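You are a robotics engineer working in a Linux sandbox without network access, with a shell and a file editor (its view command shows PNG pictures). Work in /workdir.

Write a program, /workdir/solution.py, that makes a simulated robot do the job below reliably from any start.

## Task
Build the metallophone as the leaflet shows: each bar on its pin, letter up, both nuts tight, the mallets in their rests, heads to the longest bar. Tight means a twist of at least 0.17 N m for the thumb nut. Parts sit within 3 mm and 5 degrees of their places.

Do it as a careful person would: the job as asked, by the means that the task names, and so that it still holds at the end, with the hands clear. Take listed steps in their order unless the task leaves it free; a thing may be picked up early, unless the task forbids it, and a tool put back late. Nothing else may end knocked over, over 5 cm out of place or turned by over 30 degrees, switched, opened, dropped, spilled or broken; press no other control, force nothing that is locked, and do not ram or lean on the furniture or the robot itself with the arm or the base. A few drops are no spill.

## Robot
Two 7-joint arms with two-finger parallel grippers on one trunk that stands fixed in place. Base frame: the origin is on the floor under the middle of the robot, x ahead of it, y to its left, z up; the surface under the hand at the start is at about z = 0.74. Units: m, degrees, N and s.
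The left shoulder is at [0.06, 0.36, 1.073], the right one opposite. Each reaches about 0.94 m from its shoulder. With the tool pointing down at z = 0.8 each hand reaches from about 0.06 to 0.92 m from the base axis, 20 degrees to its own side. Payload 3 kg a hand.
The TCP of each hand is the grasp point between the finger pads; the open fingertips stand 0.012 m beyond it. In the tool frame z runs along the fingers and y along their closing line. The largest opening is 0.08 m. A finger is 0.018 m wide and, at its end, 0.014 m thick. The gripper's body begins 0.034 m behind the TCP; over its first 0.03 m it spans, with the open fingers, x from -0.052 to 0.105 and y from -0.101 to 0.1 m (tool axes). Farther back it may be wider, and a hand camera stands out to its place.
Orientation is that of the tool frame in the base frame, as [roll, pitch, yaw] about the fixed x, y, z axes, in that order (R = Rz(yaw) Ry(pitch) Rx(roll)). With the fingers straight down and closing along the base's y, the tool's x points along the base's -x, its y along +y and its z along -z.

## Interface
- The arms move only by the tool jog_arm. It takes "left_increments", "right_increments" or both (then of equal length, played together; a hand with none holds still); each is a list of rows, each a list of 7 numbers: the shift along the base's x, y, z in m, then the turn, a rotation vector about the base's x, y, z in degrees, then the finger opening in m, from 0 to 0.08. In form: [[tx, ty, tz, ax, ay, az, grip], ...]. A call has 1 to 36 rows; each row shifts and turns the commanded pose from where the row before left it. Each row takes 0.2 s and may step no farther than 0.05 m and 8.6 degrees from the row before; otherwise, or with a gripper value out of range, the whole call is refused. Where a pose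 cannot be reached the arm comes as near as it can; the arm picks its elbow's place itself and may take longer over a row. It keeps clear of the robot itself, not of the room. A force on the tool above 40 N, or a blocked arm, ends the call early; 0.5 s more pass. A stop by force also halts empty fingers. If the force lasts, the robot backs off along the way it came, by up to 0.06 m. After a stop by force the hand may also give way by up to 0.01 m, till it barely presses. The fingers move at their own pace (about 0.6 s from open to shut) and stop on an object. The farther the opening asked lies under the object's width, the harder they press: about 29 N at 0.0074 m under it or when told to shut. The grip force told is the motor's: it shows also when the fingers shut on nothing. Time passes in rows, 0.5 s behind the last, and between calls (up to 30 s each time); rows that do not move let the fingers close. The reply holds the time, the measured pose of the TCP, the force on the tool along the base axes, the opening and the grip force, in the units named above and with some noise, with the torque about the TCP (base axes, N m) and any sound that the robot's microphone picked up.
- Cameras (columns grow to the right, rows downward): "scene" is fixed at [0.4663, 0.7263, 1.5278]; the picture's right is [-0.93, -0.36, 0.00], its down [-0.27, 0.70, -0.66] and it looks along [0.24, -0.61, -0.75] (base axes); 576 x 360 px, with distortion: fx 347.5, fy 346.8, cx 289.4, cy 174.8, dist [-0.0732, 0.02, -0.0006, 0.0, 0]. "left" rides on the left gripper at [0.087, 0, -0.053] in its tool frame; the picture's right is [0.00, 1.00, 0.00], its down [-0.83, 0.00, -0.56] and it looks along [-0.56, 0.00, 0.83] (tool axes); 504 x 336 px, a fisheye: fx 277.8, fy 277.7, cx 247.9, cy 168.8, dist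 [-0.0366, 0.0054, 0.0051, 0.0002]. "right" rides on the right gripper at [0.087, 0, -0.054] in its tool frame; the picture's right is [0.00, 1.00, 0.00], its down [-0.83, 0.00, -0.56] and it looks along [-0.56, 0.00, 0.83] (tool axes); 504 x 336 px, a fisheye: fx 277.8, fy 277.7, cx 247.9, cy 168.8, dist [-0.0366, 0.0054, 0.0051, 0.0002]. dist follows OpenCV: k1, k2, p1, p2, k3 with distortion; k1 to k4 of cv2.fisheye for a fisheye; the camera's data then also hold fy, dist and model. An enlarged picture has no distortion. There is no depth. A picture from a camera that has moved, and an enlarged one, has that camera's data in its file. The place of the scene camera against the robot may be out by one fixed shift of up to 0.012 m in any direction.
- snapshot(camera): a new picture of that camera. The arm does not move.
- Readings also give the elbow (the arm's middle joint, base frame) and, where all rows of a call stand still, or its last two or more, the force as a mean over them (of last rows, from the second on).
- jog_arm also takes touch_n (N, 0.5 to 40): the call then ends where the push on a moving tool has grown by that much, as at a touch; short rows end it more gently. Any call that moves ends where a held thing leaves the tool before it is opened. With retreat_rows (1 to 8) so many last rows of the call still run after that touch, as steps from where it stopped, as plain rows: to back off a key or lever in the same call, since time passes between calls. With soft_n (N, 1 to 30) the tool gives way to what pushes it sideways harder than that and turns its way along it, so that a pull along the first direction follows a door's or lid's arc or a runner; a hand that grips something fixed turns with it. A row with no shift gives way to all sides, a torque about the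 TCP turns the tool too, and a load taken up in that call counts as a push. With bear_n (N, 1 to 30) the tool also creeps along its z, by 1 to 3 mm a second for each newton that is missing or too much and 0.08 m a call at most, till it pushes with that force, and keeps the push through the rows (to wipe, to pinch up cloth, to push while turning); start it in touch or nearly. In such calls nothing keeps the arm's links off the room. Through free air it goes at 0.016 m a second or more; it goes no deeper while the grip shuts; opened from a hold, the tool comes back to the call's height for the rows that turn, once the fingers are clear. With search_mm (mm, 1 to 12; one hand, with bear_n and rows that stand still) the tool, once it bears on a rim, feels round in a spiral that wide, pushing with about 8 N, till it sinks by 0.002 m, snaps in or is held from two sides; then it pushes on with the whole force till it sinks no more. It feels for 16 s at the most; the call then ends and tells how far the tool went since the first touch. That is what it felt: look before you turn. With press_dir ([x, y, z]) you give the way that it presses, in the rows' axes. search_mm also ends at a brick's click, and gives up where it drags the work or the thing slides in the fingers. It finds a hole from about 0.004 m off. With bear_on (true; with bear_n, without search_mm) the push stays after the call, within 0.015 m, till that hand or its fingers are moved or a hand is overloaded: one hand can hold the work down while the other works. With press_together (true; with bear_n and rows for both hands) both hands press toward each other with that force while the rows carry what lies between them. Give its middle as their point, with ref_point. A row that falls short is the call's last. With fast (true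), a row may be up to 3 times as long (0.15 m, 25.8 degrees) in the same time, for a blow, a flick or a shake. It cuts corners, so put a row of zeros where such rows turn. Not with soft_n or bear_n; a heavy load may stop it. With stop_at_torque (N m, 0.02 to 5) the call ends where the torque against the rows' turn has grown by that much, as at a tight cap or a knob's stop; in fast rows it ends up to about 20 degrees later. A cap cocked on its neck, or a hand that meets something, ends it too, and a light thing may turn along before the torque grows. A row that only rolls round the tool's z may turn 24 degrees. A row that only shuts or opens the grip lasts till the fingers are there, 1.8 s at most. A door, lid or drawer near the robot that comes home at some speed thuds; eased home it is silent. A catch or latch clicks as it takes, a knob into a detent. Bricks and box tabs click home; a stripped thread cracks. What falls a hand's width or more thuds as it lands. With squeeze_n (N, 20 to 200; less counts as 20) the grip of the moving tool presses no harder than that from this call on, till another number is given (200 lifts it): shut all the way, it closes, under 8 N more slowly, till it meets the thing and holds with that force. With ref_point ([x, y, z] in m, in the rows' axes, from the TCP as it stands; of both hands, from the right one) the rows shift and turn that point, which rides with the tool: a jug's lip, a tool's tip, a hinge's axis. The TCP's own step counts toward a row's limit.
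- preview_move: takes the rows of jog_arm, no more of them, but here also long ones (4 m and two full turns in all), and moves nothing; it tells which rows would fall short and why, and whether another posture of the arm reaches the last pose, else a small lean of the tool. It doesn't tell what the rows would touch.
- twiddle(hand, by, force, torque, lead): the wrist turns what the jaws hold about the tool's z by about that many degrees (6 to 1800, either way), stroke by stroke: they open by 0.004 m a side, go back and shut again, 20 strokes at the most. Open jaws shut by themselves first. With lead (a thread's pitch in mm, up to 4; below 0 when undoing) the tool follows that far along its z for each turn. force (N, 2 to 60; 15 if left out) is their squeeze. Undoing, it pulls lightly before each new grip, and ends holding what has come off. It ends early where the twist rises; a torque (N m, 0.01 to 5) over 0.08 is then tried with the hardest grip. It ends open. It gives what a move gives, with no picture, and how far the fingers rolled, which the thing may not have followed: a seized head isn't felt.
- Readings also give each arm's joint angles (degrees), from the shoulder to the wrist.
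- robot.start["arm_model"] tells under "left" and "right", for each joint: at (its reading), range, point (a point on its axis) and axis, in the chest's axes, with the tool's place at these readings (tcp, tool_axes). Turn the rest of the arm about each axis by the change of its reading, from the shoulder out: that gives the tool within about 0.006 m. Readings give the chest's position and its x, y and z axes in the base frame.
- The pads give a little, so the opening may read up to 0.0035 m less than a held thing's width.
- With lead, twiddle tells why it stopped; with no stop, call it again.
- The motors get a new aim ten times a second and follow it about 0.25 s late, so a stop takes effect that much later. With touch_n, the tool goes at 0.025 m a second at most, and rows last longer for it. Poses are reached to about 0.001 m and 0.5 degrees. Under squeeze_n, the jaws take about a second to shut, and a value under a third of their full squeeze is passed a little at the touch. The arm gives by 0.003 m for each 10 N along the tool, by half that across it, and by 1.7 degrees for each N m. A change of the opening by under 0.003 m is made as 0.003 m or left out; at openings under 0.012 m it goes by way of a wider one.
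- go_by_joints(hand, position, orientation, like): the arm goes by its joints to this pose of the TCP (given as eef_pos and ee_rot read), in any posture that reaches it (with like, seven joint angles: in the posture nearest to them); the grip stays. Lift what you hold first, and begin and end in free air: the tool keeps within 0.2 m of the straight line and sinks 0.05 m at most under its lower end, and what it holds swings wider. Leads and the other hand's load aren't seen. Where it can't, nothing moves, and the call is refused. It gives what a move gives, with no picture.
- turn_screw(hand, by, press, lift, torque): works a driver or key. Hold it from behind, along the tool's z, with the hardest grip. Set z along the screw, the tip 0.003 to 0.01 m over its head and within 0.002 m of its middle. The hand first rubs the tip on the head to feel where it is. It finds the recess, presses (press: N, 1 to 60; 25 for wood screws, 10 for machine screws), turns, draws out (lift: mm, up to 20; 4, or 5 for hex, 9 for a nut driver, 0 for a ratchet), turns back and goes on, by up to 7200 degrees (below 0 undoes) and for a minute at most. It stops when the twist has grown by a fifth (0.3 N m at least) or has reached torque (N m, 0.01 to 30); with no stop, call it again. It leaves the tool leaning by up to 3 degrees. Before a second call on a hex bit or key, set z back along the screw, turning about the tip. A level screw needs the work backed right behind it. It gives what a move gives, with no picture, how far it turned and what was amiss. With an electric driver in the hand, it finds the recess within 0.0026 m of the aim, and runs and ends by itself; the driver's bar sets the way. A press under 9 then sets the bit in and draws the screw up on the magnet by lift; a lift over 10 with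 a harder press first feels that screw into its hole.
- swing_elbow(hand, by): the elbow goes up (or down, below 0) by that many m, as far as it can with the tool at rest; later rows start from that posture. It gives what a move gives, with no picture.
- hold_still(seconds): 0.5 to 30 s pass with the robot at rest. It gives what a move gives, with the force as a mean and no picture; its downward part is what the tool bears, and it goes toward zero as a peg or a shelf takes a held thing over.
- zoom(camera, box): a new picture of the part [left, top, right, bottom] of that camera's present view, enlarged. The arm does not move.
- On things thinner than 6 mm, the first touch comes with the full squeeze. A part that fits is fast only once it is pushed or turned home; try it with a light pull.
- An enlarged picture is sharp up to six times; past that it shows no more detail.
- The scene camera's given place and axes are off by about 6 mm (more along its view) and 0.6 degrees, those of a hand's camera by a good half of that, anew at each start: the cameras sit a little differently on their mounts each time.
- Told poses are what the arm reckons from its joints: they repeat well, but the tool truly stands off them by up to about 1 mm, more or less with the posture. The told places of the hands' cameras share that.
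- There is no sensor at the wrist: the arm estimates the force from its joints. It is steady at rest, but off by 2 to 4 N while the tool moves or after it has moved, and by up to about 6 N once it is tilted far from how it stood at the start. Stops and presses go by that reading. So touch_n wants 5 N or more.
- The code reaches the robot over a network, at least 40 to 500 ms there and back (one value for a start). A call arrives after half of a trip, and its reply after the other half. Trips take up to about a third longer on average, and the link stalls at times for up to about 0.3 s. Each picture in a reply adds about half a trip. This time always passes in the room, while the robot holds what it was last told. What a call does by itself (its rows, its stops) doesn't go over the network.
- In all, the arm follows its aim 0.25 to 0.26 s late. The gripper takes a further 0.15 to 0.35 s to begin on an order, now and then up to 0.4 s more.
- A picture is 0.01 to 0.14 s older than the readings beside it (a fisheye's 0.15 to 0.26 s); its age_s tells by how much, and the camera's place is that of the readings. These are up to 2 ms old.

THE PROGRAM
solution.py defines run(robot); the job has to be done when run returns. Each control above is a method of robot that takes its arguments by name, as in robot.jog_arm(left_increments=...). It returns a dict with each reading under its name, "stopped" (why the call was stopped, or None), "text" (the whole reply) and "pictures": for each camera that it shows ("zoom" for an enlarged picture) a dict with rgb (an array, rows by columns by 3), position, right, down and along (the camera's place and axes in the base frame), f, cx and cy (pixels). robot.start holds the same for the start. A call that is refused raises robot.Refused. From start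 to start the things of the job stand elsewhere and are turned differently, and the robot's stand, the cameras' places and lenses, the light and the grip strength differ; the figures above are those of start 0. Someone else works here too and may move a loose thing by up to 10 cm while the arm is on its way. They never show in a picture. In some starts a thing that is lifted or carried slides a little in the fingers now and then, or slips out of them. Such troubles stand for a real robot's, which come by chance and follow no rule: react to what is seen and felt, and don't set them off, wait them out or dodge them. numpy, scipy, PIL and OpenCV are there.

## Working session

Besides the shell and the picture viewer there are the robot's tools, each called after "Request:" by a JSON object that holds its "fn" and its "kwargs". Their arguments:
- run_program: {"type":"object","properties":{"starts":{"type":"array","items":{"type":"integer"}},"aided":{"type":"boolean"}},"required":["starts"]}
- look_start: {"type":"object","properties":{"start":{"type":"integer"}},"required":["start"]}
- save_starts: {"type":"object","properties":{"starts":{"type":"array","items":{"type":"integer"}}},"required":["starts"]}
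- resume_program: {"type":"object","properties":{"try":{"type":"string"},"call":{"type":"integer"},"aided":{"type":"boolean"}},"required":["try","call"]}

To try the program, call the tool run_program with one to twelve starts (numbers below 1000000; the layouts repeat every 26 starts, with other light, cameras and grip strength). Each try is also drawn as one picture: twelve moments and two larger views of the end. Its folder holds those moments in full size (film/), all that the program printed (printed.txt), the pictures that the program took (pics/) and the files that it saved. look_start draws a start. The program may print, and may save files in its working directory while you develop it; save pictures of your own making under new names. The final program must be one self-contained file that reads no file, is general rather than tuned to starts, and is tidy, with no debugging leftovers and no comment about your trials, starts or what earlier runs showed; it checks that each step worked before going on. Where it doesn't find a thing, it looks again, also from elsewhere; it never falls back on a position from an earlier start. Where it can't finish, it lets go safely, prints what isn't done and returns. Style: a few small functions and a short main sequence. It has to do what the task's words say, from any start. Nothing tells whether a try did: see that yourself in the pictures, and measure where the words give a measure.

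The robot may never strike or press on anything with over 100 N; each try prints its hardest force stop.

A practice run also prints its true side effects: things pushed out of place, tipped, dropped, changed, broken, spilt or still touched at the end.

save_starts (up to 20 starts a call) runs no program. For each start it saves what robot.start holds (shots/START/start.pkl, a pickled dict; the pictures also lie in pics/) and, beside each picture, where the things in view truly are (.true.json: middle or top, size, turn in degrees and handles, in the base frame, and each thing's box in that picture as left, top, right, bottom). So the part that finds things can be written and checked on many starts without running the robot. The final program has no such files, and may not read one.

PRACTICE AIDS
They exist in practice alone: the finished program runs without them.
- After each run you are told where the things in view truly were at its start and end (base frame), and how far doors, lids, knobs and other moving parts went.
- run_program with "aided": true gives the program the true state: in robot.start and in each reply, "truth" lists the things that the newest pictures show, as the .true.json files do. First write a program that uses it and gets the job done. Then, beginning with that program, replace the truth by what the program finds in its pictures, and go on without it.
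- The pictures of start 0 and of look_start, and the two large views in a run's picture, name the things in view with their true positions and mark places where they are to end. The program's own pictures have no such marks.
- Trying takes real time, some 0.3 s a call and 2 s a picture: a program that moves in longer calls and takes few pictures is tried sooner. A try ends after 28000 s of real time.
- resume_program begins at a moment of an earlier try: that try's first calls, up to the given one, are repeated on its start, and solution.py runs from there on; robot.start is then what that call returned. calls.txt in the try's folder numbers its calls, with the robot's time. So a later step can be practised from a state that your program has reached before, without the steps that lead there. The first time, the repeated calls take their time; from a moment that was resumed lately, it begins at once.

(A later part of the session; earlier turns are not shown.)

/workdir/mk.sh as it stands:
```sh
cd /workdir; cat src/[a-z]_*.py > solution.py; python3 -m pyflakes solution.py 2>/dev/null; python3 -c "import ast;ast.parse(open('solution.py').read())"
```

```bash
cd /workdir && cat src/d_view.py src/e_arm.py
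```

```text
# ---------------------------------------------------------------- pictures

# log(R/G), log(B/G) and log brightness
PAINTS = dict(red=(1.02, -0.12, 4.15), orange=(0.6, -0.74, 4.45), yellow=(0.19, -1.12, 4.55), green=(-0.59, -0.65, 4.3),
              teal=(-0.83, -0.05, 4.45), blue=(-0.3, 0.52, 4.3), purple=(0.47, 0.65, 4.5), white=(0.065, -0.125, 5.1),
              wood=(0.4, -0.53, 4.4), felt=(0.82, -0.04, 4.0), walnut=(0.29, -0.22, 3.75), birch=(0.13, -0.26, 4.8),
              brass=(0.27, -1.08, 4.25), black=(0.05, 0.0, 3.2), grey=(0.0, 0.01, 4.1))
GLOSS = dict(brass=[(0.03, -0.75, 5.25), (0.0, -0.04, 5.7)], walnut=[(0.19, -0.13, 3.85)])    # mirroring the light
STRAY = spread(1, 0.1)   # how far the arm stands off its told pose


class Camera:
    """What is learnt about a camera: how it sits on its mount against the place that is told, and its colour cast."""

    def __init__(self):
        self.mount, self.cast = np.eye(4), np.zeros(3)

    def balance(self, views):
        """Shifts the cast till the table, the frame and the trays in the views have their known colours."""
        tints = np.vstack([view.tints[:220:4, 100:400:4].reshape(-1, 3) for view in views])
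        for _ in range(12):
            weights = {paint: likeness(tints - self.cast, PAINTS[paint]) ** 3 for paint in ("birch", "wood", "grey")}
            self.cast = np.mean([w @ (tints - PAINTS[paint]) / w.sum() for paint, w in weights.items()], 0)


def likeness(tints, paint):
    """How much each tint looks like the paint (0 to 1); hue counts most, as gloss pales a colour."""
    u, v, _ = paint
    du, dv, light = np.moveaxis(tints - paint, -1, 0)
    depth = np.hypot(u, v)
    paler = (du * u + dv * v) / depth / max(0.085, 0.35 * depth)
    hue = (du * v - dv * u) / depth / max(0.085, 0.17 * depth)
    return (1 / (1 + paler ** 2 + hue ** 2 + (light / 0.6) ** 2)).astype(np.float32)


def told_pose(picture):
    T = pose(picture["position"])
    T[:3, :3] = Rotation.from_matrix(np.array([picture["right"], picture["down"], picture["along"]]).T).as_matrix()
    return T


def project(lens, T, points):
    q, centre = (points - T[:3, 3]) @ T[:3, :3], np.array([lens["cx"], lens["cy"]])
    if lens.get("model") == "fisheye":
        centre = centre - 0.5   # it is counted from the picture's corner, not from the middle of the first pixel
        side = np.hypot(q[..., 0], q[..., 1]) + 1e-12
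        angle = np.arctan2(side, q[..., 2])
        scale = angle * np.polyval([*lens["dist"][::-1], 1], angle ** 2) / side
    else:
        scale = 1 / np.maximum(q[..., 2], 1e-6)
    return q[..., :2] * scale[..., None] * (lens["f"], lens.get("fy", lens["f"])) + centre


class View:
    """One picture, with the boxes of the hand that stand in it; `stray` is how the arm stood off its told pose."""

    def __init__(self, picture, camera, hand=()):
        self.lens, self.camera, self.hand, self.told = picture, camera, list(hand), told_pose(picture)
        self.rgb = cv2.GaussianBlur(picture["rgb"].astype(np.float32), (0, 0), 0.7)
        r, g, b = np.moveaxis(np.log(cv2.GaussianBlur(self.rgb, (0, 0), 0.8) + 4), 2, 0)
        self.tints, self.likenesses, self.stray = np.dstack([r - g, b - g, (r + g + b) / 3]), {}, np.eye(4)

    @property
    def pose(self):
        return self.told @ self.camera.mount @ self.stray

    @property
    def eye(self):
        return self.pose[:3, 3]

    def pixels(self, points):
        return project(self.lens, self.pose, points)

    def shows(self, points, border=3):
        uv = self.pixels(points)
        return np.all((uv > border) & (uv < np.array(self.rgb.shape[1::-1]) - 1 - border), -1)

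    def read(self, image, points):
        """The image's values at a two-dimensional array of points."""
        uv = self.pixels(points).astype(np.float32)
        return cv2.remap(image, uv[..., 0], uv[..., 1], cv2.INTER_LINEAR, borderMode=cv2.BORDER_REPLICATE)

    def likeness(self, paint):
        if paint not in self.likenesses:
            looks = [PAINTS[paint]] + GLOSS.get(paint, [])
            self.likenesses[paint] = np.max([likeness(self.tints - self.camera.cast, look) for look in looks], 0)
        return self.likenesses[paint]


def find_edges(view, model, T, reach, hiders=()):
    """Looks across each of the model's edges for the nearest strong step in colour; from afar, for its paint's end.

    Gives the edge points, their outward directions, how far out the step lies, how clear it is
    (0 to 1) and the size of a pixel there.
    """
    place, out, paint, outline = model.edges(T, view, hiders)
    by_paint = reach > 2 * MM
    keep = outline & np.isin(paint, list(PAINTS)) if by_paint else slice(None)
    place, out, paint = place[keep], out[keep], paint[keep]
    if not len(place):
        return place, out, np.zeros(0), np.zeros(0), np.zeros(0)
    pixel = 1e-5 / np.linalg.norm(view.pixels(place + 1e-5 * out) - view.pixels(place), axis=1)
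    span = np.maximum(reach, 1.5 * pixel)
    count = int(np.clip(np.median(span / pixel) * 2, 4, 24))
    ticks = np.arange(-count - 1, count + 2) / count
    across = place[:, None] + (ticks * span[:, None])[..., None] * out[:, None]
    lever = (np.maximum(pixel * (1 + by_paint), span / count)[:, None] * out)[:, None]
    along = (np.cross(out, unit(place - view.eye)) * 1.5 * pixel[:, None])[:, None]

    def fall(image, rows=slice(None)):
        return sum(view.read(image, (across + k * along - lever)[rows])
                   - view.read(image, (across + k * along + lever)[rows]) for k in range(-2, 3)) / 5

    if by_paint:
        strength = np.zeros(across.shape[:2])
        for name in set(paint):
            strength[paint == name] = 70 * np.maximum(fall(view.likeness(name), paint == name), 0)
    else:
        strength = np.linalg.norm(fall(view.rgb), axis=2)
    before, here, after = strength[:, :-2], strength[:, 1:-1], strength[:, 2:]
    merit = np.where((here >= before) & (here >= after), here / (here + 25) * np.exp(-ticks[1:-1] ** 2), 0)
    best = np.arange(len(place)), merit.argmax(1)
    bend = np.minimum(before[best] - 2 * here[best] + after[best], -1e-6)
    offset = (ticks[1:-1][best[1]] + np.clip((before[best] - after[best]) / bend / 2, -1, 1) / count) * span
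    grain = 10 if by_paint else 3.5 + view.read(view.rgb, place[None])[0].mean(1) / 20
    clear = np.where(merit[best] > 0, here[best] ** 2 / (here[best] ** 2 + grain ** 2), 0)
    return place, out, offset, clear, pixel


def leverage(T, place, out):
    """How far each edge point moves outward for a small shift or turn of T in its own axes."""
    return np.hstack([out @ T[:3, :3], np.cross(place - T[:3, 3], out) @ T[:3, :3]])


def fit(items, views, reach, hiders=(), camera=None):
    """Fits the poses of items (model, guess, spread) to the views, and with them the mount of `camera`.

    The guesses may be out by `reach` (mm). The arm strays the more, the farther it is from its pose in the last view.
    """
    away = [np.linalg.norm(gap(view.told, views[-1].told) / spread(150, 45)) for view in views]
    strays = [STRAY * share for share in np.clip(away, 0.01, 1)]
    guesses = [guess for _, guess, _ in items] + [np.eye(4)] * len(views) + ([camera.mount] if camera else [])
    firmness = np.concatenate([s for _, _, s in items] + strays + ([spread(5, 0.5)] if camera else [])) ** -2
    poses = guesses
    for reach in [reach * MM] + [r * MM for r in (14, 9, 6, 4, 3, 2, 1.4, 0.9, 0.6) if r <= reach]:
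        rows, offsets, weights, scatter = [], [], [], []
        for j, view in enumerate(views, len(items)):
            view.stray = poses[j]
            for i, (model, _, _) in enumerate(items):
                place, out, offset, clear, pixel = find_edges(view, model, poses[i], reach, hiders)
                row = np.zeros((len(place), len(poses), 6))
                row[:, i] = leverage(poses[i], place, out)
                row[:, [j, -1 if camera else j]] = -leverage(view.pose, place, out)[:, None]
                rows.append(row.reshape(-1, len(firmness)))
                offsets.append(offset)
                weights.append(clear / (0.2 * MM + reach / 3 + pixel) ** 2)
                scatter.append(np.maximum(reach / 4, pixel / 2))
        rows, offsets, weights, scatter = map(np.concatenate, (rows, offsets, weights, scatter))
        back = np.concatenate([gap(T, guess) for T, guess in zip(poses, guesses)])
        step = np.zeros(len(firmness))
        for slack in (4, 2, 1, 1, 1):
            weighted = rows.T * weights / (1 + ((offsets - rows @ step) / scatter / slack) ** 2) ** 2
            step = np.linalg.solve(weighted @ rows + np.diag(firmness), weighted @ offsets + firmness * back)
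        poses = [T @ twist(s) for T, s in zip(poses, step.reshape(-1, 6))]
        if camera:
            camera.mount = poses[-1]
    return poses[:len(items)]


def support(model, T, views, hiders=()):
    """The share of the model's visible edges that the views bear out; its ends count as much as its sides."""
    found = [find_edges(view, model, T, 1.5 * MM, hiders)[1:] for view in views]
    out, offset, clear, pixel = map(np.concatenate, zip(*found))
    if len(pixel) < 15:
        return 0.0
    weight = 1 / (0.2 * MM + pixel) / np.mean(1 / (0.2 * MM + pixel))
    borne = weight * (np.abs(offset) < 0.25 * MM + 0.6 * pixel) * np.clip(3 * clear - 0.5, 0, 1)
    ends = np.abs(out @ T[:3, 0]) > np.abs(out @ T[:3, 1])
    return (borne.mean() + min((borne[k].sum() + 3 * borne.mean()) / (weight[k].sum() + 3) for k in (ends, ~ends))) / 2


def plan(views, paint, cells):
    """How much each of a grid of points looks like the paint, mostly as seen from above it."""
    total, weight = 0.0, 1e-4
    for view in views:
        clear = view.shows(cells) & ~hidden(cells.reshape(-1, 3), view.eye, view.hand, 0.0).reshape(cells.shape[:2])
        steep = clear * unit(view.eye - cells)[..., 2] ** 8
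        total, weight = total + steep * view.read(view.likeness(paint), cells), weight + steep
    return (total / weight).astype(np.float32)


def search(model, views, low, high, z, yaws, count, cell=2.5 * MM):
    """The level poses at height z, between the corners low and high, where the model's paint shows best."""
    pad = int(np.linalg.norm(model.rows[:, :2], axis=1).max() / cell) + 12
    nx, ny = ((np.array(high) - low) / cell).astype(int)
    grid = np.dstack([*np.mgrid[-pad:nx + pad, -pad:ny + pad] * cell, np.zeros((nx + 2 * pad, ny + 2 * pad))])
    scores = np.ones((len(yaws), nx, ny), np.float32)
    for paint, level, weight, sides in model.patches:
        layer = plan(views, paint, grid + (*low, z + level))
        for score, yaw in zip(scores, yaws):
            contrast = []
            for side in sides:
                steps = np.round(apply(pose(yaw=yaw), side)[..., :2] / cell).astype(int) + pad
                inside, outside = (sum(layer[i:i + nx, j:j + ny] for i, j in spots) / len(spots) for spots in steps)
                contrast.append(inside - outside)
            blend = 0.35 * np.min(contrast[:2], 0) + 0.5 * np.min(contrast, 0) + 0.15 * np.mean(contrast, 0)
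            score *= (np.maximum(blend, 0) + 0.02) ** weight
    best, turn, found = scores.max(0), scores.argmax(0), []
    for _ in range(count):
        i, j = np.unravel_index(best.argmax(), best.shape)
        found.append((best[i, j], pose((low[0] + i * cell, low[1] + j * cell, z), yaws[turn[i, j]])))
        best[max(i - 12, 0):i + 13, max(j - 12, 0):j + 13] = -1
    return found


# ---------------------------------------------------------------- the arms

FLIP = pose(roll=180)   # from the tool's axes to the hand's: x toward the camera, z away from the fingertips
WIDE = 0.08
REACH = 0.708           # the farthest that the wrist is sent from the shoulder
TRAVEL = TABLE + 0.13   # the height of the TCP on its way
TWIST = 0.28            # N m; what the nuts are tightened to, with room for the error of the reading


def hand_boxes(T, opening):
    """Fingers, body and camera of a hand at T."""
    m = Model()
    for side in (-1, 1):
        m.solid((0, side * (opening / MM / 2 + 7), -2), (18, 14, 20))
        m.solid((0, side * (opening / MM / 2 + 14), 21), (22, 26, 26))
    m.solid((0, 0, 66), (66, 204, 64))
    m.solid((-35, 0, 72), (34, 40, 56))
    m.solid((85, 0, 66), (56, 60, 64))
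    return m.solids(T)


class Arm:
    def __init__(self, robot, side):
        self.robot, self.side, self.sign = robot, side, 1 if side == "left" else -1
        self.shoulder = np.array([0.06, 0.36 * self.sign, robot.start["chest position"][2]])
        self.home = pose((0.66, 0.55 * self.sign, 1.02), 180)
        self.note(robot.start)
        self.aim, self.opening, self.first_posture, self.camera = self.at, WIDE, self.joints, Camera()
        self.lens = robot.start["pictures"][side]
        self.lens_place = inv(self.at) @ told_pose(self.lens)

    def note(self, reply):
        roll, pitch, yaw = reply[self.side + "_ee_rot"]
        self.at = pose(reply[self.side + "_eef_pos"], yaw, pitch, roll) @ FLIP
        self.width, self.twist = reply[self.side + "_width"], reply[self.side + "_torque"][2]
        self.joints = reply[self.side + "_joint angles"]
        self.force = np.array(reply[self.side + "_contact_force"])  #dev
        return reply

    def easy_yaw(self, T):
        """The hand's yaw at T that leaves the wrist's joint in the middle of its range."""
        out = T[:3, 3] - self.shoulder
        return np.degrees(np.arctan2(out[1], out[0])) + 180 - 45 * self.sign

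    def heading(self, T):
        """The hand's yaw, counted so that the wrist's joint never passes its stop; and how far that joint is turned."""
        middle = self.easy_yaw(T)
        turn = wrap(np.degrees(np.arctan2(T[1, 0] - T[0, 1], T[0, 0] + T[1, 1])) - middle)
        return middle + turn, abs(turn)

    def stretch(self, T):
        """How far the wrist is from the shoulder with the hand at T."""
        flange = T[:3, 3] + 0.207 * T[:3, 2] - self.shoulder
        up = flange @ T[:3, 2]
        return np.hypot(np.linalg.norm(flange - up * T[:3, 2]) - 0.088, up)

    def reaches(self, T):
        return 0.25 < self.stretch(T) < REACH and self.heading(T)[1] < 156

    def jog(self, poses, **options):
        """Runs through the poses, a row for each; tells whether nothing stopped the hand.

        The robot takes steps only, so `aim` keeps count of them and is drawn toward the readings.
        """
        for first in range(0, len(poses), 36):
            rows = []
            for T in poses[first:first + 36]:
                shift = np.round(T[:3, 3] - self.aim[:3, 3], 4)
                turn = Rotation.from_matrix(T[:3, :3] @ self.aim[:3, :3].T).as_rotvec(degrees=True)
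                rows.append([*map(float, shift), *map(float, turn), float(self.opening)])
                self.aim = pose(self.aim[:3, 3] + shift - T[:3, 3]) @ T
            reply = self.note(self.robot.jog_arm(**{self.side + "_increments": rows}, **options))
            if reply["stopped"] or "out of reach" in reply["text"]:
                self.aim = self.at
                return False
            self.aim = self.aim @ twist(gap(self.aim, self.at) / 4)
        return True

    def path(self, start, goal, step=0.035):
        """Poses straight to the goal, easing in and out, at most `step` apart."""
        yaws = [self.heading(T)[0] for T in (start, goal)]
        leans = [gap(pose(T[:3, 3], yaw), T)[3:] for T, yaw in zip((start, goal), yaws)]
        way, turn, tip = goal[:3, 3] - start[:3, 3], yaws[1] - yaws[0], leans[1] - leans[0]
        angle = abs(turn) + np.degrees(np.linalg.norm(tip))
        count = int(1.3 * max(np.linalg.norm(way) / step, angle / 8)) + 1
        even = np.arange(1, count + 1) / count
        return [pose(start[:3, 3] + s * way, yaws[0] + s * turn) @ twist(np.r_[0, 0, 0, leans[0] + s * tip])
                for s in even - 0.3 * np.sin(2 * np.pi * even) / (2 * np.pi)]

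    def move(self, goal, step=0.035, **options):
        return self.jog(self.path(self.aim, goal, step) + [goal], **options)

    def feel(self, goal, step=0.003):
        """Slowly to the goal; stops at a touch."""
        return self.move(goal, step, touch_n=8)

    def stir(self, goal, radius):
        """Down to the goal along a tight spiral, which shakes a hole off any ledge that it meets."""
        count = int(8 * (self.aim[2, 3] - goal[2, 3]) / 0.0015) + 8
        steps = np.arange(1, count + 1)
        radii = radius * np.minimum(np.minimum(steps, count - steps) / 6, 1)
        shifts = np.c_[radii * np.cos(steps * np.pi / 4), radii * np.sin(steps * np.pi / 4),
                       (self.aim[2, 3] - goal[2, 3]) * (1 - steps / count)]
        return self.jog([pose(shift) @ goal for shift in shifts], touch_n=16)

    def travel(self, goal):
        """Up, across and down to the goal; a turn that would overstretch the arm is made nearer to the shoulder."""
        stops = []
        if np.linalg.norm(gap(self.aim, goal) / spread(25, 8)) > 1:
            ends = [raised(T, max(TRAVEL - T[2, 3], 0)) for T in (self.aim, goal)]
            if max(map(self.stretch, self.path(*ends))) > max(REACH, *map(self.stretch, ends)) + 0.004:
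                near = ends[1][:3, 3] + 0.15 * unit((self.shoulder - goal[:3, 3]) * (1, 1, 0))
                stops = [pose(near - T[:3, 3]) @ T for T in ends]
                log("DETOUR", *ends)  #dev
            rises, sinks = (int(T[2, 3] < TRAVEL - 0.005) for T in (self.aim, goal))
            stops = ends[:1] * rises + stops + ends[1:] * sinks
        return all(self.move(T) for T in stops + [goal])

    def park(self):
        if np.linalg.norm((self.aim - self.home)[:3, 3]) > 0.02:
            self.travel(self.home)

    def unwind(self):
        """Takes up the first posture again before the upper arm has crept round to the shoulder's stop."""
        if abs(self.joints[2]) > 55:
            log("UNWIND", self.side, self.joints)  #dev
            self.park()
            with suppress(self.robot.Refused):
                self.note(self.robot.go_by_joints(hand=self.side, position=self.home[:3, 3].tolist(),
                                                  orientation=[180, 0, 180], like=self.first_posture))
                self.aim = self.at

    def grip(self, opening):
        self.opening = float(np.clip(opening, 0, WIDE))
        self.jog([self.aim])

    def turn(self, degrees):
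        """Turns the hand about its own axis; gives the twist that it then reads."""
        self.jog([self.aim @ pose(yaw=degrees)])
        return self.twist

    def twiddle(self, degrees):
        """Runs a nut down, and ends open; tells whether the twist stopped it."""
        reply = self.note(self.robot.twiddle(hand=self.side, by=degrees, lead=1.0, torque=TWIST))
        self.aim, self.opening = self.at, self.width
        return bool(reply["stopped"])

    def look(self, point=None, size=0.0):
        """A whole picture; with `size`, also an enlarged one that is about that much across at the point."""
        hand = hand_boxes(self.at, self.width)[:5]
        pictures = [self.robot.snapshot(camera=self.side)["pictures"][self.side]]
        if size:
            T = self.at @ self.lens_place
            half = np.clip(self.lens["f"] * size / 2 / np.linalg.norm(point - T[:3, 3]), 42, 150)
            middle = np.clip(project(self.lens, T, point), half, np.array(self.lens["rgb"].shape[1::-1]) - half)
            box = [int(v) for v in (*(middle - half), *(middle + half))]
            pictures.append(self.robot.zoom(camera=self.side, box=box)["pictures"]["zoom"])
        return [View(picture, self.camera, hand) for picture in pictures]
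```

```bash
cd /workdir && cat src/f_find.py src/z_dev.py; cat tmp/ex_stress.py
```

```text
# ---------------------------------------------------------------- finding things

LOOSE = spread(8, (3, 3, 5))                    # how far a lying part may be from its guess
LEVEL = spread((5, 5, 1), (0.03, 0.03, 2))      # the frame stands flat on the table
CLOSE = spread((1, 1, 0.1), (0.03, 0.03, 0.15))  # for the last bit of a fit
HELD = [spread((0.5, 0.5, 3), (0.5, 1, 0.5)), spread((2, 1, 6), (1, 4, 1)), spread((8, 2, 8), (3, 12, 3))]
LETTER = 0.04                                   # the least lettering of a bar's upper face
LIFTS = (0, 22, 44)                             # mm; a lost part may lie on a tray, on the frame or on the bars


class Mishap(Exception):
    """A step went wrong in a way that another attempt may mend; `lost` has to be looked for first."""

    def __init__(self, reason, lost=None):
        super().__init__(reason)
        self.lost = lost


class Unfinished(Exception):
    """A step can't be done."""


class Bench:
    """The arms, the frame and the parts."""

    def __init__(self, robot):
        self.arms = [Arm(robot, "left"), Arm(robot, "right")]
        self.frame, self.parts = Part("frame", draw_frame(), 14, (22, 29), (0, -19, 19, -38, 38, -57, 57)), list_parts()
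        self.rail, self.bars, self.strip = self.parts[0], self.parts[1:9], self.parts[9]
        self.nuts, self.mallets, self.surroundings = self.parts[10:12], self.parts[12:], []

    def use(self, arm):
        """Gets an arm with an empty hand ready, and sends the other one out of its way."""
        for other in self.arms:
            if other is not arm:
                other.park()
        arm.unwind()
        return arm

    def model(self, part):
        """The frame's own edges are faint, so it is drawn with all that sits on it."""
        if part is not self.frame:
            return part.model
        whole = draw_frame()
        for other in self.parts:
            if other.seated:
                whole.join(other.model, other.seat)
        return whole

    def solids(self, but=None):
        things = [p for p in [self.frame] + self.parts if p is not but and p.pose is not None]
        return [box for p in things for box in p.model.solids(p.pose)]

    def over_frame(self, T):
        return self.frame.pose is not None and np.all(np.abs(inv(self.frame.pose) @ T)[:2, 3] < (0.2, 0.125))

    def note(self, part, T):
        """Takes down a part's pose; what sits on the frame goes with it."""
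        if part is self.frame and part.pose is not None:
            for other in self.parts:
                if other.seated:
                    other.pose = T @ inv(part.pose) @ other.pose
        part.pose = T


def best_fit(model, starts, views, hiders):
    """The best supported fit from starts (guess, slack, reach), and its support; the first have a small lead."""
    fits = (fit([(model, guess, slack)], views, reach, hiders)[0] for guess, slack, reach in starts)
    fits, supports = zip(*((T, support(model, T, views, hiders)) for T in fits))
    best = np.argmax(supports - 0.06 * np.linspace(0, 1, len(fits)))
    return fits[best], supports[best]


def other_ways(part):
    """More starts for a fit: the frame may face the other way, a long part lie farther along, a nut lean on a rim."""
    if part.kind == "frame":
        return [(pose((*part.pose[:2, 3], TABLE), yaw_of(part.pose) + 180), LEVEL, reach) for reach in (4, 9, 14)]
    if part.kind != "nut":
        return [(part.pose @ pose_mm(x), LOOSE, 6) for x in (-10, 10, -20, 20)]
    middle = pose(apply(part.pose, (0, 0, 6.5 * MM)), yaw_of(part.pose))
    return [(middle @ pose(yaw=way, pitch=22) @ pose_mm(z=-6.5, yaw=-way), spread(8, (8, 8, 5)), 9)
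            for way in range(0, 360, 45)]


def leanings(part, T):
    """Starts for the fit of a long part that has fallen near T: it may lie level, lean on the frame or be rolled."""
    middle = pose(apply(T, part.middle[:3, 3]), yaw_of(T))
    pitch, roll = np.degrees(0.055 / np.ptp(part.model.rows[:, 0])), 35 * (part.kind != "mallet")
    leans = [pose(pitch=p, roll=r) for p, r in ((0, 0), (pitch, 0), (-pitch, 0), (0, roll), (0, -roll))]
    slack = spread(15, (15 if roll else 0.1, 15, 15))
    return [(raised(middle @ lean, lift * MM) @ inv(part.middle), slack, 14) for lean in leans for lift in (0, 15)]


def measure(bench, part, views, reaches=(2, 4, 9), slacks=(LOOSE,) * 3, more=()):
    """Fits the part to the views, where it may be out by one of `reaches`; tells whether they show it."""
    hiders = bench.solids(but=part)
    if part is bench.frame:
        guess = pose((*part.pose[:2, 3], TABLE), yaw_of(part.pose))
        loose = [box for p in bench.parts if p.pose is not None and not p.seated for box in p.model.solids(p.pose)]
        T, sure = best_fit(bench.model(part), [*((guess, LEVEL, reach) for reach in reaches), *more], views, loose)
        T = fit([(part.model, T, CLOSE)], views, 1.4, hiders)[0]
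    else:
        T, sure = best_fit(part.model, [*((part.pose, *start) for start in zip(slacks, reaches)), *more], views, hiders)
    dbg_fit(part, views, T, part.pose, sure, hiders)  #dev
    if sure > part.sure:
        bench.note(part, T)
    return sure > part.sure


def find_stud(bench, nut, views):
    """The nut's seat by the tip of its stud."""
    seat = bench.frame.pose @ nut.seat
    shifts = product((0, -1.7, 1.7, -3.4, 3.4), repeat=2)
    starts = [(seat @ pose_mm(x, y), spread((1.5, 1.5, 0.05), 0.01), 1.4) for x, y in shifts]
    T, sure = best_fit(draw_stud(), starts, views, nut.model.solids(nut.pose))
    log("stud", round(sure, 2), gap(seat, T)[:3] * 1000, T)  #dev
    return T if sure > 0.6 else seat


def lettering(bar, T, view):
    """How strongly strokes show where the bar's letter belongs; shade and gloss are too smooth to count."""
    spots = np.dstack([*np.mgrid[10:20, -8:9], np.full((10, 17), 6)]) - (BARS[bar.name.split()[0]] / 2, 0, 0)
    light = view.read(view.tints[..., 2], apply(T, spots * MM))
    return np.abs(light - cv2.GaussianBlur(light, (0, 0), 2.5)).mean()


def candidates(bench, part, views, low=(0.5, -0.65), high=(1.0, 0.78), lifts=(0,)):
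    """Where the part may lie, about one of `lifts` (mm) higher than on a tray: (merit, pose), the best first.

    Where its height is open, it is fitted to two views.
    """
    yaws = np.arange(0, 360 if part.kind == "mallet" else 180, {"nut": 180, "bar": 4}.get(part.kind, 1.5))
    on_tray = {"nut": 5, "mallet": 16}.get(part.kind, 11)
    heights = [TABLE] if part is bench.frame else TABLE + (np.array(lifts) + on_tray) * MM
    slack = LEVEL * (2, 2, 3, 1, 1, 2) if part is bench.frame else spread((10, 10, 5), (2, 2, 5)) * len(lifts)
    twins = [p.pose for p in bench.parts if p.name == part.name and p is not part and p.pose is not None]
    model, found = bench.model(part), []
    for score, guess in [hit for z in heights for hit in search(model, views, low, high, z, yaws, 8) if hit[0] > 0.08]:
        if guess[2, 3] > heights[0] and not bench.over_frame(guess):
            continue
        steepest = sorted(views, key=lambda v: -unit(v.eye - guess[:3, 3])[2] - v.shows(guess[:3, 3], 30))
        del steepest[min(len(lifts), 2):]
        for turn in (0, 180) if part is bench.frame else (0,):
            T = fit([(model, guess @ pose(yaw=turn), slack)], steepest, 9)[0]
            merit = support(model, T, steepest) + min(score, 0.4)
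            if part.kind == "bar":
                T = max((T, T @ pose(yaw=180)), key=lambda way: lettering(part, way, steepest[0]))
            if all(np.linalg.norm((T - twin)[:3, 3]) > 0.018 for twin in twins):
                found.append((merit, T))
    return sorted(found, key=lambda hit: -hit[0])


def recognise(bench, part, found):
    """Takes down the best of the part's candidates; tells whether that is good enough."""
    merit, T = max(found, key=lambda hit: hit[0], default=(0, None))
    log("recognise", part.name, round(merit, 2), T, dbg_err(part, T) if merit else "")  #dev
    if merit > part.sure + 0.15:
        bench.note(part, T)
    return merit > part.sure + 0.15


def overview(bench, x=0.63):
    """Pictures of the whole table from above."""
    views = []
    for arm, ys in zip(bench.arms, ((0.48, 0.26, 0.05), (-0.36, -0.14))):
        bench.use(arm).grip(WIDE)
        for y in ys:
            arm.travel(pose((x, y, TABLE + 0.29), 180))
            views += arm.look()
    return views


def calibrate(bench, arm):
    """Learns how the hand's camera sits, from close looks at the nearest bars from four sides."""
    bars = [p for p in bench.bars if p.pose is not None]
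    bars = sorted(bars, key=lambda p: np.linalg.norm(p.pose[:3, 3] - arm.shoulder))[:4]
    if not bars:
        return False
    middle, views, arm.camera.mount = pose(bars[0].pose[:3, 3]), [], np.eye(4)
    straight = arm.heading(middle)[0] - wrap(arm.heading(middle)[0] - 180 + 45 * arm.sign)
    for turn, lean in ((-120, 0), (-40, -22), (60, 0), (130, -22)):
        bench.use(arm).travel(middle @ pose(yaw=straight + turn, pitch=lean) @ pose_mm(z=110))
        views += arm.look(middle[:3, 3], 0.15)
    for reach in (9, 2):
        items = [(bar.model, settled(bar.pose), spread(8, (0.2, 0.2, 3))) for bar in bars]
        for bar, T in zip(bars, fit(items, views, reach, camera=arm.camera)):
            bar.pose = T
    log("calibrate", arm.side, (gap(np.eye(4), arm.camera.mount) / spread(1, 1)).round(2), [round(support(bars[0].model, bars[0].pose, [v]), 2) for v in views], *[p.pose for p in bars])  #dev
    return all(support(bars[0].model, bars[0].pose, [view]) > 0.6 for view in views[::2])


def survey(bench):
    """Calibrates both cameras and finds everything; the room beside the far ends of the trays counts as taken."""
    todo = list(bench.arms)
    for _ in range(3):
        views = overview(bench)
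        for arm in bench.arms:
            arm.camera.balance([view for view in views if view.camera is arm.camera])
        for bar in bench.bars:
            recognise(bench, bar, candidates(bench, bar, views))
        todo = [arm for arm in todo if not calibrate(bench, arm)]
        if not todo:
            break
    else:
        raise Unfinished("the cameras could not be calibrated")
    for part in [bench.frame] + bench.parts:
        recognise(bench, part, candidates(bench, part, views))
    if bench.frame.pose is not None:
        measure(bench, bench.frame, views, more=other_ways(bench.frame))
    for a, b in (bench.nuts, bench.mallets):
        if a.pose is not None and b.pose is not None and a.pose[1, 3] < b.pose[1, 3]:
            a.pose, b.pose = b.pose, a.pose
    ys = [part.pose[1, 3] for part in bench.parts if part.pose is not None]
    beside = min(ys) - 0.535, max(ys) + 0.535
    bench.surroundings = [(pose((1.3, y, TABLE)), np.array([0.49, 0.5, 0.15])) for y in beside]


def look_at(bench, arm, point, height, size=0.0, across=(0, 0, 0)):
    """Takes pictures of a point from the nearest place that shows it well, looking square to `across`."""
    places = [pose((*point[:2], max(point[2] + height, TRAVEL)), yaw) @ pose_mm(back)
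              for yaw in range(0, 360, 15) for back in np.array((0, 40, 80, 130)) + (height - 0.1) * 500]
    options = [(3000 * np.linalg.norm((T[:3, 3] - point)[:2]) + 250 * abs(T[:3, 0] @ across) + 300 * (a is not arm)
                + abs(a.heading(T)[0] - a.heading(a.aim)[0]), i, a)
               for i, T in enumerate(places) for a in bench.arms if a.reaches(T)]
    if not options:
        return []
    _, i, arm = min(options, key=lambda option: option[0])
    bench.use(arm).opening = WIDE
    arm.travel(places[i])
    return arm.look(point, size)


def look_over(bench, arm, part, places, size):
    """Close looks at places along a part; at a mallet from the side, which shows best where it ends."""
    across = part.pose[:3, 0] * (part.kind == "mallet")
    return [view for x in places for view in look_at(bench, arm, apply(part.pose, (x * MM, 0, 0)), 0.1, size, across)]


def look_round(bench, arm, part, T):
    """Candidates for the part round T, level or leaning, as seen from three places above."""
    spots = [apply(pose((*T[:2, 3], TABLE), way), (0.07, 0, 0)) for way in (50, 170, 290)]
    views = [view for spot in spots for view in look_at(bench, arm, spot, 0.24)]
    found = candidates(bench, part, views, T[:2, 3] - 0.14, T[:2, 3] + 0.14, LIFTS)[:2] if views else []
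    if part.kind not in ("frame", "nut"):
        for merit, level in list(found):
            leaning, sure = best_fit(part.model, leanings(part, level), views, ())
            found.append((merit + sure - support(part.model, level, views), leaning))
    for m, G in found: log("  round", round(m, 2), G, dbg_err(part, G))  #dev
    return found


def locate(bench, arm, part):
    """Looks for a part that has gone astray: round its last place, then all over the table till the find is clear."""
    part.face_up = part.kind not in ("bar", "nut")
    found = [] if part.pose is None else look_round(bench, arm, part, part.pose)
    for x, clear in ((0.63, 0.9), (0.72, 0.75), (0.55, 0.65)):
        if all(merit < clear for merit, _ in found):
            for _, T in candidates(bench, part, overview(bench, x), lifts=LIFTS)[:2]:
                found += look_round(bench, arm, part, T)
    if not recognise(bench, part, found):
        raise Unfinished(f"the {part.name} is nowhere to be seen")


def inspect(bench, arm, part):
    """Looks closely where a part has come to lie."""
    for _ in range(4):
        views = look_over(bench, arm, part, (0, *part.sights), 0.12)
        if views and part is not bench.frame:
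            measure(bench, bench.frame, views)
        if views and measure(bench, part, views):
            return views
        locate(bench, arm, part)
    raise Unfinished(f"the {part.name} can't be made out")


def shows_face(bench, part):
    """Looks closely whether a bar shows its letter, and at which end; or whether a nut has its collar underneath."""
    views = inspect(bench, bench.arms[0], part)
    if part.kind == "nut":
        starts, hiders = [(part.pose, LOOSE, 2)], bench.solids(but=part)
        up, down = (best_fit(draw_nut(collar_up), starts, views, hiders)[1] for collar_up in (False, True))
        log("face", part.name, round(up, 2), round(down, 2))  #dev
        return up > down
    ways = part.pose, part.pose @ pose(yaw=180)
    letters = [lettering(part, T, views[0]) for T in ways]
    log("face", part.name, np.array(letters) * 100)  #dev
    lettered = max(letters) > LETTER
    part.pose = ways[np.argmax(letters if lettered else [support(part.model, T, views) for T in ways])]
    return lettered


import os, pickle, time
_D = dict(t=0, n=0, k=0, truth=[], t0=time.time())
def _fmt(a):
    if isinstance(a, np.ndarray) and a.shape == (4, 4):
        e = Rotation.from_matrix(a[:3, :3]).as_euler("xyz", degrees=True)
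        return "[%.1f %.1f %.1f|%.1f %.1f %.1f]" % (*(a[:3, 3] * 1000), *e)
    if isinstance(a, np.ndarray): return "(" + " ".join("%g" % round(float(v), 2) for v in a.ravel()) + ")"
    if isinstance(a, list): return "[" + " ".join(map(_fmt, a)) + "]"
    return str(a)
def log(*a):
    with open("log.txt", "a") as f: f.write("%d t%.0f " % (_D["n"], _D["t"]) + " ".join(map(_fmt, a)) + "\n")
def dbg_err(part, T):
    c = apply(T, (0, 0, dict(bar=3, frame=44.5, rail=16.5, strip=5, nut=6.5, mallet=0)[part.kind] * MM))
    near = [t for t in _D["truth"] if part.kind in t["name"] and "tray" not in t["name"] and (part.kind != "bar" or part.name.split()[0] in t["name"])]
    if not near: return ""
    t = min(near, key=lambda t: np.linalg.norm(c - t["centre"]))
    return "err " + _fmt(((c - t["centre"]) * 1000).round(1)) + " tilt %s" % t.get("tilt")
def dbg_fit(part, views, T, guess, sure, hiders):
    _D["k"] += 1
    log("  fit#%d" % _D["k"], part.name, round(sure, 2), T, "d", (gap(guess, T) / spread(1, 1)).round(1), dbg_err(part, T))
    ims = []
    for v in views[-2:]:
        im = np.ascontiguousarray(v.lens["rgb"][..., ::-1]).copy()
        pl, out, off, cl, px = find_edges(v, part.model, T, 0.0015, hiders)
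        for p, o, c, x in zip(v.pixels(pl), off, cl, px):
            cv2.circle(im, tuple(int(q) for q in np.round(p * 16)), 12, (0, 255, 0) if abs(o) < 2.5e-4 + .6 * x and c > .3 else (255, 0, 255), -1, cv2.LINE_AA, 4)
        ims.append(cv2.copyMakeBorder(im, 0, max(0, 504 - im.shape[0]), 0, max(0, 504 - im.shape[1]), 0)[:504, :504])
    cv2.imwrite("fit%03d.jpg" % _D["k"], np.hstack(ims))
    if _D["truth"]:
        pickle.dump(dict(name=part.name, T=T, guess=guess, hiders=hiders, truth=_D["truth"], views=[({**v.lens, "rgb": cv2.imencode(".png", v.lens["rgb"])[1]}, v.camera.mount, v.camera.cast, v.hand) for v in views]), open("fit%03d.pkl" % _D["k"], "wb"))
class _Spy:
    def __init__(s, r): s.r = r; s.start = r.start; s.Refused = r.Refused
    def __getattr__(s, name):
        def call(**k):
            out = getattr(s.r, name)(**k); _D["n"] += 1; _D["t"] = out.get("time_s", _D["t"])
            if name == "snapshot" and out.get("truth"): _D["truth"] = out["truth"]
            if out.get("stopped"): log("STOP", name, out["stopped"][:90 if "as much as was asked" in out["stopped"] else 300])
            rest = [l for l in out.get("text", "").split("\n") if not l.startswith(("stops so far", "chest", "left_", "right_", "time_s", "left joints", "right joints", "stopped", "truth")) and l.strip()]
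            if rest and name not in ("snapshot", "zoom"): log("TEXT", name, " / ".join(rest)[:500])
            return out
        return call
def dbg_checkpoint(bench, **more):
    state = dict(n=_D["n"], k=_D["k"], more=more, surroundings=bench.surroundings, parts=[(p.pose, p.seated) for p in [bench.frame] + bench.parts],
                 arms=[{**{k: v for k, v in vars(a).items() if k not in ("robot", "camera")}, "cam": vars(a.camera)} for a in bench.arms])
    pickle.dump(state, open("ck%d.pkl" % _D["n"], "wb")); log("CHECKPOINT", _D["n"])
def dbg_restore(robot, path):
    import types
    state = pickle.load(open(path, "rb"))
    bench = _Bench(types.SimpleNamespace(start=pickle.load(open("/workdir/shots/0/start.pkl", "rb"))))
    for a, d in zip(bench.arms, state["arms"]):
        vars(a.camera).update(d.pop("cam")); vars(a).update(d); a.robot = _Spy(robot)
    for p, (p.pose, p.seated) in zip([bench.frame] + bench.parts, state["parts"]): pass
    bench.surroundings = state["surroundings"]; _D.update(n=state["n"], k=state["k"], more=state["more"])
    return bench
_Bench, _run, _install = Bench, run, install
def install(bench, part):
    if part.seated and "RESUME" in globals(): return
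    log("=====", part.name); dbg_checkpoint(bench); _install(bench, part)
_tighten = tighten
def tighten(bench, nut):
    if "RESUME" in globals() and any(p.seated for p in bench.parts[bench.parts.index(nut) + 1:]): return
    _tighten(bench, nut)
_fit_all = fit_all
def fit_all(bench, parts):
    if "RESUME" in globals() and all(p.seated for p in parts): return
    _fit_all(bench, parts)
def run(robot):
    global Bench, survey, bring_frame_near
    if "RESUME" in globals():
        Bench = lambda r: dbg_restore(r, RESUME); survey = bring_frame_near = lambda b: None
    else: Bench = lambda r: _Bench(_Spy(r))
    _run(robot); log("END real", round(time.time() - _D["t0"]))
_carry, _i2, _run2, _S = carry, install, run, dict(done=set())
def carry(arm, part, goal):
    rng = _S["rng"]
    if id(part) not in _S["done"]:
        _S["done"].add(id(part))
        if rng.random() < dict(bar=0.45).get(part.kind, 0.7):
            start = arm.aim; up = raised(start, TRAVEL - start[2, 3]); far = raised(goal, max(TRAVEL - goal[2, 3], 0))
            lift, across = arm.path(start, up), arm.path(up, far)
            path = lift + across + [far] * 5
            k = rng.integers(1, len(lift) + 2) if rng.random() < 0.5 else rng.integers(len(lift), len(lift) + len(across))
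            arm.jog(path[:k]); arm.opening = part.width + 0.004; arm.jog(path[k:k + 3]); arm.grip(0)
            log("DROPPED", part.name, arm.at)
            raise Mishap("dev drop", part)
    _carry(arm, part, goal)
def tighten(bench, nut): pass
def install(bench, part):
    if id(part) in _S.setdefault("lost", set()): return
    try: _i2(bench, part)
    except Unfinished as e:
        log("FAILED", part.name, e); _S["lost"].add(id(part)); clear_hands(bench)
        if part.kind == "rail": raise
def fit_all(bench, parts):
    for p in parts: install(bench, p)
def run(robot):
    _S["rng"] = np.random.default_rng(int(abs(robot.start["left_eef_pos"][0] * 1e5 + robot.start["right_eef_pos"][1] * 1e7)))
    _run2(robot)
```

```bash
cd /workdir && ls runs | tail -30; ls tmp | head -100; cat exp.sh res.sh; ls runs | grep -E 'start(16|42|68|94)$'
```

```text
046_start14
046_start2
046_start20
046_start22
046_start24
046_start25
046_start3
046_start50
046_start6
046_start8
047_start104
047_start105
047_start106
047_start107
047_start108
047_start109
047_start110
047_start111
047_start112
047_start113
047_start114
047_start115
049_start16
050_start16
051_start6
052_start14
053_start24
054_start3
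055_start24
056_start3
a.png
b.png
c.png
c1.py
c2.py
c2_0.pkl
c2_0.txt
c2_1.pkl
c2_1.txt
c3.py
c3_0.pkl
c3_0.txt
c3_1.pkl
c4.py
c5.py
c6.py
cal19.npy
cal_041_start26.pkl
cal_041_start27.pkl
cal_041_start28.pkl
cal_041_start29.pkl
cal_041_start30.pkl
cal_041_start31.pkl
cal_041_start32.pkl
cal_041_start33.pkl
cal_041_start34.pkl
cal_041_start35.pkl
cal_041_start36.pkl
cal_041_start43.pkl
cal_044_start1.pkl
cal_044_start12.pkl
cal_044_start14.pkl
cal_044_start2.pkl
cal_044_start20.pkl
cal_044_start22.pkl
cal_044_start24.pkl
cal_044_start25.pkl
cal_044_start27.pkl
cal_044_start3.pkl
cal_044_start6.pkl
cal_044_start8.pkl
cal_045_start44.pkl
cal_045_start45.pkl
cal_045_start46.pkl
cal_045_start47.pkl
cal_045_start48.pkl
cal_045_start49.pkl
cal_045_start50.pkl
cal_045_start51.pkl
cal_045_start52.pkl
cal_045_start53.pkl
cal_045_start54.pkl
cal_045_start55.pkl
cols.pkl
dims.pkl
e.py
e1.py
ex_flip.py
ex_lost.py
ex_nut.py
ex_stress.py
ex_two.py
exp_drift.py
exp_m.py
exp_n.py
exp_tw.py
final_047.py
lost.pkl
m.png
s134.png
s136.png
sc0.png
sc18.png
sc9.png
sol_013.py
src_025
src_038
src_041
src_045
src_046
t1.py
t2.py
v.py
x.py
x1.py
x2.py
x3.py
# usage: sh exp.sh file.py  -> solution.py = src + file (whose run overrides)
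cd /workdir; cat src/[a-z]_*.py $1 > solution.py
# usage: sh res.sh run ck  -> solution.py that resumes from that checkpoint
cd /workdir; sh mk.sh; echo "RESUME='$(ls -d /workdir/runs/$1_* /workdir/runs/$1 2>/dev/null | head -1)/ck$2.pkl'" >> solution.py; [ -n "$3" ] && cat $3 >> solution.py; true
031_start16
032_start16
033_start16
034_start16
035_start16
036_start16
037_start16
038_start16
040_start16
049_start16
050_start16
```

Request:
{"fn": "look_start", "kwargs": {"start": 16}}

```text
time_s: 0.0
left_eef_pos: [0.5519, 0.2378, 1.0941]
left_ee_rot: [-180.0, 0.0, -180.0]
left_contact_force: [0.0, 0.0, 0.0]
left_torque: [0.0, 0.0, 0.0]
left_width: 0.08
left_grip_force: 0.0
left_joint angles: [7.3, -8.0, 6.4, 124.3, 1.0, 63.7, 13.2]
left_elbow: [0.096, 0.3459, 1.3971]
right_eef_pos: [0.5017, -0.1739, 1.089]
right_ee_rot: [179.9, 0.0, 179.9]
right_contact_force: [0.0, 0.0, 0.0]
right_torque: [0.0, 0.0, 0.0]
right_width: 0.08
right_grip_force: 0.0
right_joint angles: [15.6, -12.5, 6.9, 129.8, 1.7, 62.6, 21.6]
right_elbow: [0.068, -0.347, 1.399]
chest position: [-0.0, -0.0001, 1.0729]
chest axes: [[1.0, -0.0004, 0.0], [0.0004, 1.0, 0.0], [0.0, 0.0, 1.0]]
pictures: runs/057_start16/pics/000_scene.png, runs/057_start16/pics/000_right.png, runs/057_start16/pics/000_left.png
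```

View /workdir/runs/057_start16/pics/000_scene.png

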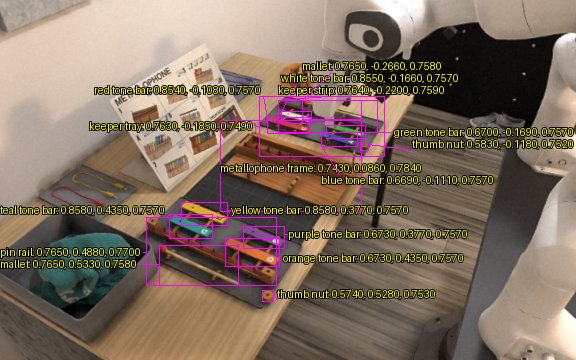

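```bash
cd /workdir && cat tmp/ex_two.py; echo ------; cat runs/050_start16/log.txt | cut -c1-260 | tail -40; ls runs/050_start16 runs/050_start16/pics | head -60; ls runs/031_start16 | grep ck
```

```text
def _tr(arm, tag):
    r = arm.robot.snapshot(camera=arm.side)
    s = "; ".join("%s %s yaw %s tilt %s" % (t["name"][-4:], t["centre"], t["yaw"], t["tilt"]) for t in r["truth"] if ("nut" in t["name"] or "tray" in t["name"]) and t["centre"][1] > 0.15)
    log(tag, s, arm.width, arm.force, arm.tq, "R", arm.rf)
def run(robot):
    bench = _Bench(_Spy(robot)); L, R = bench.arms
    R.travel(pose((0.55, -0.1, 0.95), 180))
    hand = pose((0.574, 0.528, 0.7605), 90)
    L.opening = 0.04; L.travel(raised(hand, 0.03)); _tr(L, "over"); L.feel(hand); L.grip(0); _tr(L, "gripped")
    hand = pose((0.0, -0.12, 0)) @ hand
    L.move(hand, 0.006); _tr(L, "dragged")
    R.grip(0)
    P = pose((0.586, 0.245, 0.757), -90) @ pose(pitch=-20)
    log("stretch", R.stretch(P), R.heading(P))
    R.travel(raised(P, 0.04)); R.feel(raised(P, -0.004)); log("R at", R.at); _tr(L, "touched")
    R.jog([R.aim] * 8, bear_n=22, bear_on=True); _tr(L, "pinned")
    for amp in (6, 12, 20, 30):
        for a in (amp, -amp):
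            L.move(raised(hand, 0.002) @ pose(yaw=a), 0.01); _tr(L, "  yaw %d" % a)
        L.move(raised(hand, 0.002)); L.move(raised(hand, 0.010), 0.003); _tr(L, "lift test")
        L.move(hand, 0.003)
    L.grip(0.032); _tr(L, "open")
    L.note(L.robot.twiddle(hand="left", by=-180, force=60, torque=1.5)); L.aim = L.at; _tr(L, "twiddled")
    L.grip(0); L.move(raised(L.aim, 0.012), 0.003); _tr(L, "lift test")
_note = Arm.note
def note(self, reply):
    self.tq = np.array(reply[self.side + "_torque"]); self.rf = np.array(reply["right_contact_force"]); return _note(self, reply)
Arm.note = note
------
4 t8 over  nut [0.574, 0.528, 0.753] yaw 180.0 tilt 0; tray [0.765, 0.453, 0.749] yaw -90.0 tilt 0 0.04 (1.9 1.9 -0.7) (-0.2 0.19 -0.1) R (-0.3 0.9 -1.3)
7 t12 gripped  nut [0.574, 0.528, 0.753] yaw 180.0 tilt 0; tray [0.765, 0.453, 0.749] yaw -90.0 tilt 0 0.0244 (1.4 2 1.1) (-0.23 0.11 0) R (-0.4 0.6 -1.3)
9 t19 dragged  nut [0.574, 0.411, 0.753] yaw -166.0 tilt 0; tray [0.778, 0.385, 0.749] yaw -76.0 tilt 0 0.0235 (2.2 2.1 1.8) (-0.4 0.28 -0.02) R (-0.5 0.6 -1.4)
10 t20 stretch 0.7778363994428504 (np.float64(270.0), np.float64(3.9956027468345496))
11 t24 TEXT jog_arm right hand out of reach, approached as far as the arm can: row 15 (row 15: the arm is stretched; short by 0.019 m and 5.0 degrees)
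12 t33 TEXT jog_arm right hand out of reach, approached as far as the arm can: row 32 (row 32: the arm would meet the other arm; short by 0.003 m and 0.0 degrees)
12 t33 R at [577.3 185.4 874.3|-0.1 -16.5 -104.8]
13 t33 touched  nut [0.574, 0.411, 0.753] yaw -166.0 tilt 0; tray [0.778, 0.385, 0.749] yaw -76.0 tilt 0 0.0235 (2.2 2.1 1.8) (-0.4 0.28 -0.02) R (-0.5 0.6 -1.4)
15 t35 pinned  nut [0.574, 0.411, 0.753] yaw -166.0 tilt 0; tray [0.778, 0.385, 0.749] yaw -76.0 tilt 0 0.0235 (2.2 2.1 1.8) (-0.4 0.28 -0.02) R (-0.5 0.6 -1.4)
17 t36   yaw 6  nut [0.574, 0.41, 0.754] yaw -165.0 tilt 0; tray [0.777, 0.385, 0.749] yaw -76.0 tilt 0 0.0239 (2.5 3 0) (-0.39 0.34 -0.15) R (-0.4 0 -0.5)
19 t38   yaw -6  nut [0.574, 0.411, 0.754] yaw -166.0 tilt 0; tray [0.778, 0.385, 0.749] yaw -76.0 tilt 0 0.0228 (1.3 1.2 -2.6) (-0.16 0.21 -0.11) R (0.2 0 -0.6)
22 t40 lift test  nut [0.574, 0.41, 0.762] yaw -165.0 tilt 0; tray [0.777, 0.385, 0.753] yaw -75.0 tilt 1 0.0235 (3.3 0.1 -3.4) (-0.04 0.43 -0.2) R (0.1 0 -0.6)
25 t44   yaw 12  nut [0.574, 0.408, 0.754] yaw -165.0 tilt 0; tray [0.778, 0.386, 0.749] yaw -75.0 tilt 0 0.0244 (0.7 0.9 -4.1) (-0.04 0.05 -0.3) R (0.2 0 -0.7)
27 t45   yaw -12  nut [0.574, 0.41, 0.754] yaw -167.0 tilt 0; tray [0.777, 0.38, 0.749] yaw -77.0 tilt 0 0.0228 (1.6 2 -2.8) (-0.21 0.07 0.11) R (-0.2 -0.3 -0.9)
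30 t48 lift test  nut [0.574, 0.408, 0.761] yaw -162.0 tilt 0; tray [0.778, 0.394, 0.752] yaw -72.0 tilt 1 0.023 (-0.1 1.1 -3.9) (-0.12 -0.06 -0.17) R (0.2 -0.4 -1.3)
33 t52   yaw 20  nut [0.574, 0.408, 0.754] yaw -162.0 tilt 0; tray [0.779, 0.394, 0.749] yaw -72.0 tilt 0 0.0244 (1.8 0.2 -1.1) (-0.01 0.25 -0.2) R (0.2 -0.4 -1.5)
35 t54   yaw -20  nut [0.574, 0.409, 0.754] yaw -163.0 tilt 0; tray [0.779, 0.394, 0.749] yaw -73.0 tilt 0 0.0239 (-0.1 2.2 0.4) (-0.35 -0.21 0.14) R (0.2 -0.4 -1.4)
38 t58 lift test  nut [0.573, 0.408, 0.76] yaw -162.0 tilt 0; tray [0.778, 0.395, 0.752] yaw -72.0 tilt 1 0.023 (-1.9 0.2 -4.2) (-0.04 -0.12 -0.44) R (0.1 -0.5 -1.7)
41 t61   yaw 30  nut [0.574, 0.407, 0.754] yaw -162.0 tilt 0; tray [0.779, 0.396, 0.749] yaw -72.0 tilt 0 0.0237 (0.4 3.3 2.5) (-0.17 0.05 -0.02) R (0 -0.4 -1.5)
43 t64   yaw -30  nut [0.574, 0.408, 0.754] yaw -162.0 tilt 0; tray [0.779, 0.396, 0.749] yaw -72.0 tilt 0 0.0246 (1.6 1.3 0.9) (-0.18 0.14 0.26) R (0.4 -0.2 -1.4)
46 t68 lift test  nut [0.574, 0.408, 0.76] yaw -160.0 tilt 0; tray [0.779, 0.4, 0.752] yaw -71.0 tilt 1 0.023 (2 -0.2 -2.9) (0.01 0.21 -0.23) R (0.4 -0.3 -1.6)
49 t71 open  nut [0.574, 0.408, 0.754] yaw -161.0 tilt 0; tray [0.779, 0.401, 0.749] yaw -71.0 tilt 0 0.032 (1.6 2.6 0.4) (-0.28 0.21 -0.12) R (0.3 0 -1.4)
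50 t103 STOP twiddle the grip shut on nothing
50 t103 TEXT twiddle fingers rolled: 0.0 / strokes: 0
51 t103 twiddled  nut [0.549, 0.429, 0.754] yaw 169.0 tilt 0; tray [0.722, 0.319, 0.749] yaw -101.0 tilt 0 0.0 (0 0.6 -0.4) (0 -0.06 -0.07) R (0.7 -1 -1.2)
54 t106 lift test  nut [0.549, 0.429, 0.754] yaw 169.0 tilt 0; tray [0.722, 0.319, 0.749] yaw -101.0 tilt 0 0.0 (2.2 0.9 0.4) (-0.16 0.2 -0.19) R (0.7 -1 -1.2)
runs/050_start16:
calls.txt
film
film.png
log.txt
pics
printed.txt
solution.py

runs/050_start16/pics:
000_left.json
000_left.png
000_right.json
000_right.png
000_scene.json
000_scene.png
005_left.json
005_left.png
009_left.json
009_left.png
012_left.json
012_left.png
018_left.json
018_left.png
020_left.json
020_left.png
022_left.json
022_left.png
024_left.json
024_left.png
028_left.json
028_left.png
031_left.json
031_left.png
034_left.json
034_left.png
037_left.json
037_left.png
041_left.json
041_left.png
043_left.json
043_left.png
047_left.json
047_left.png
050_left.json
050_left.png
053_left.json
053_left.png
056_left.json
056_left.png
060_left.json
060_left.png
063_left.json
063_left.png
066_left.json
066_left.png
ck115.pkl
ck174.pkl
ck204.pkl
ck234.pkl
ck268.pkl
ck298.pkl
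ck328.pkl
ck358.pkl
ck411.pkl
ck524.pkl
ck74.pkl
```

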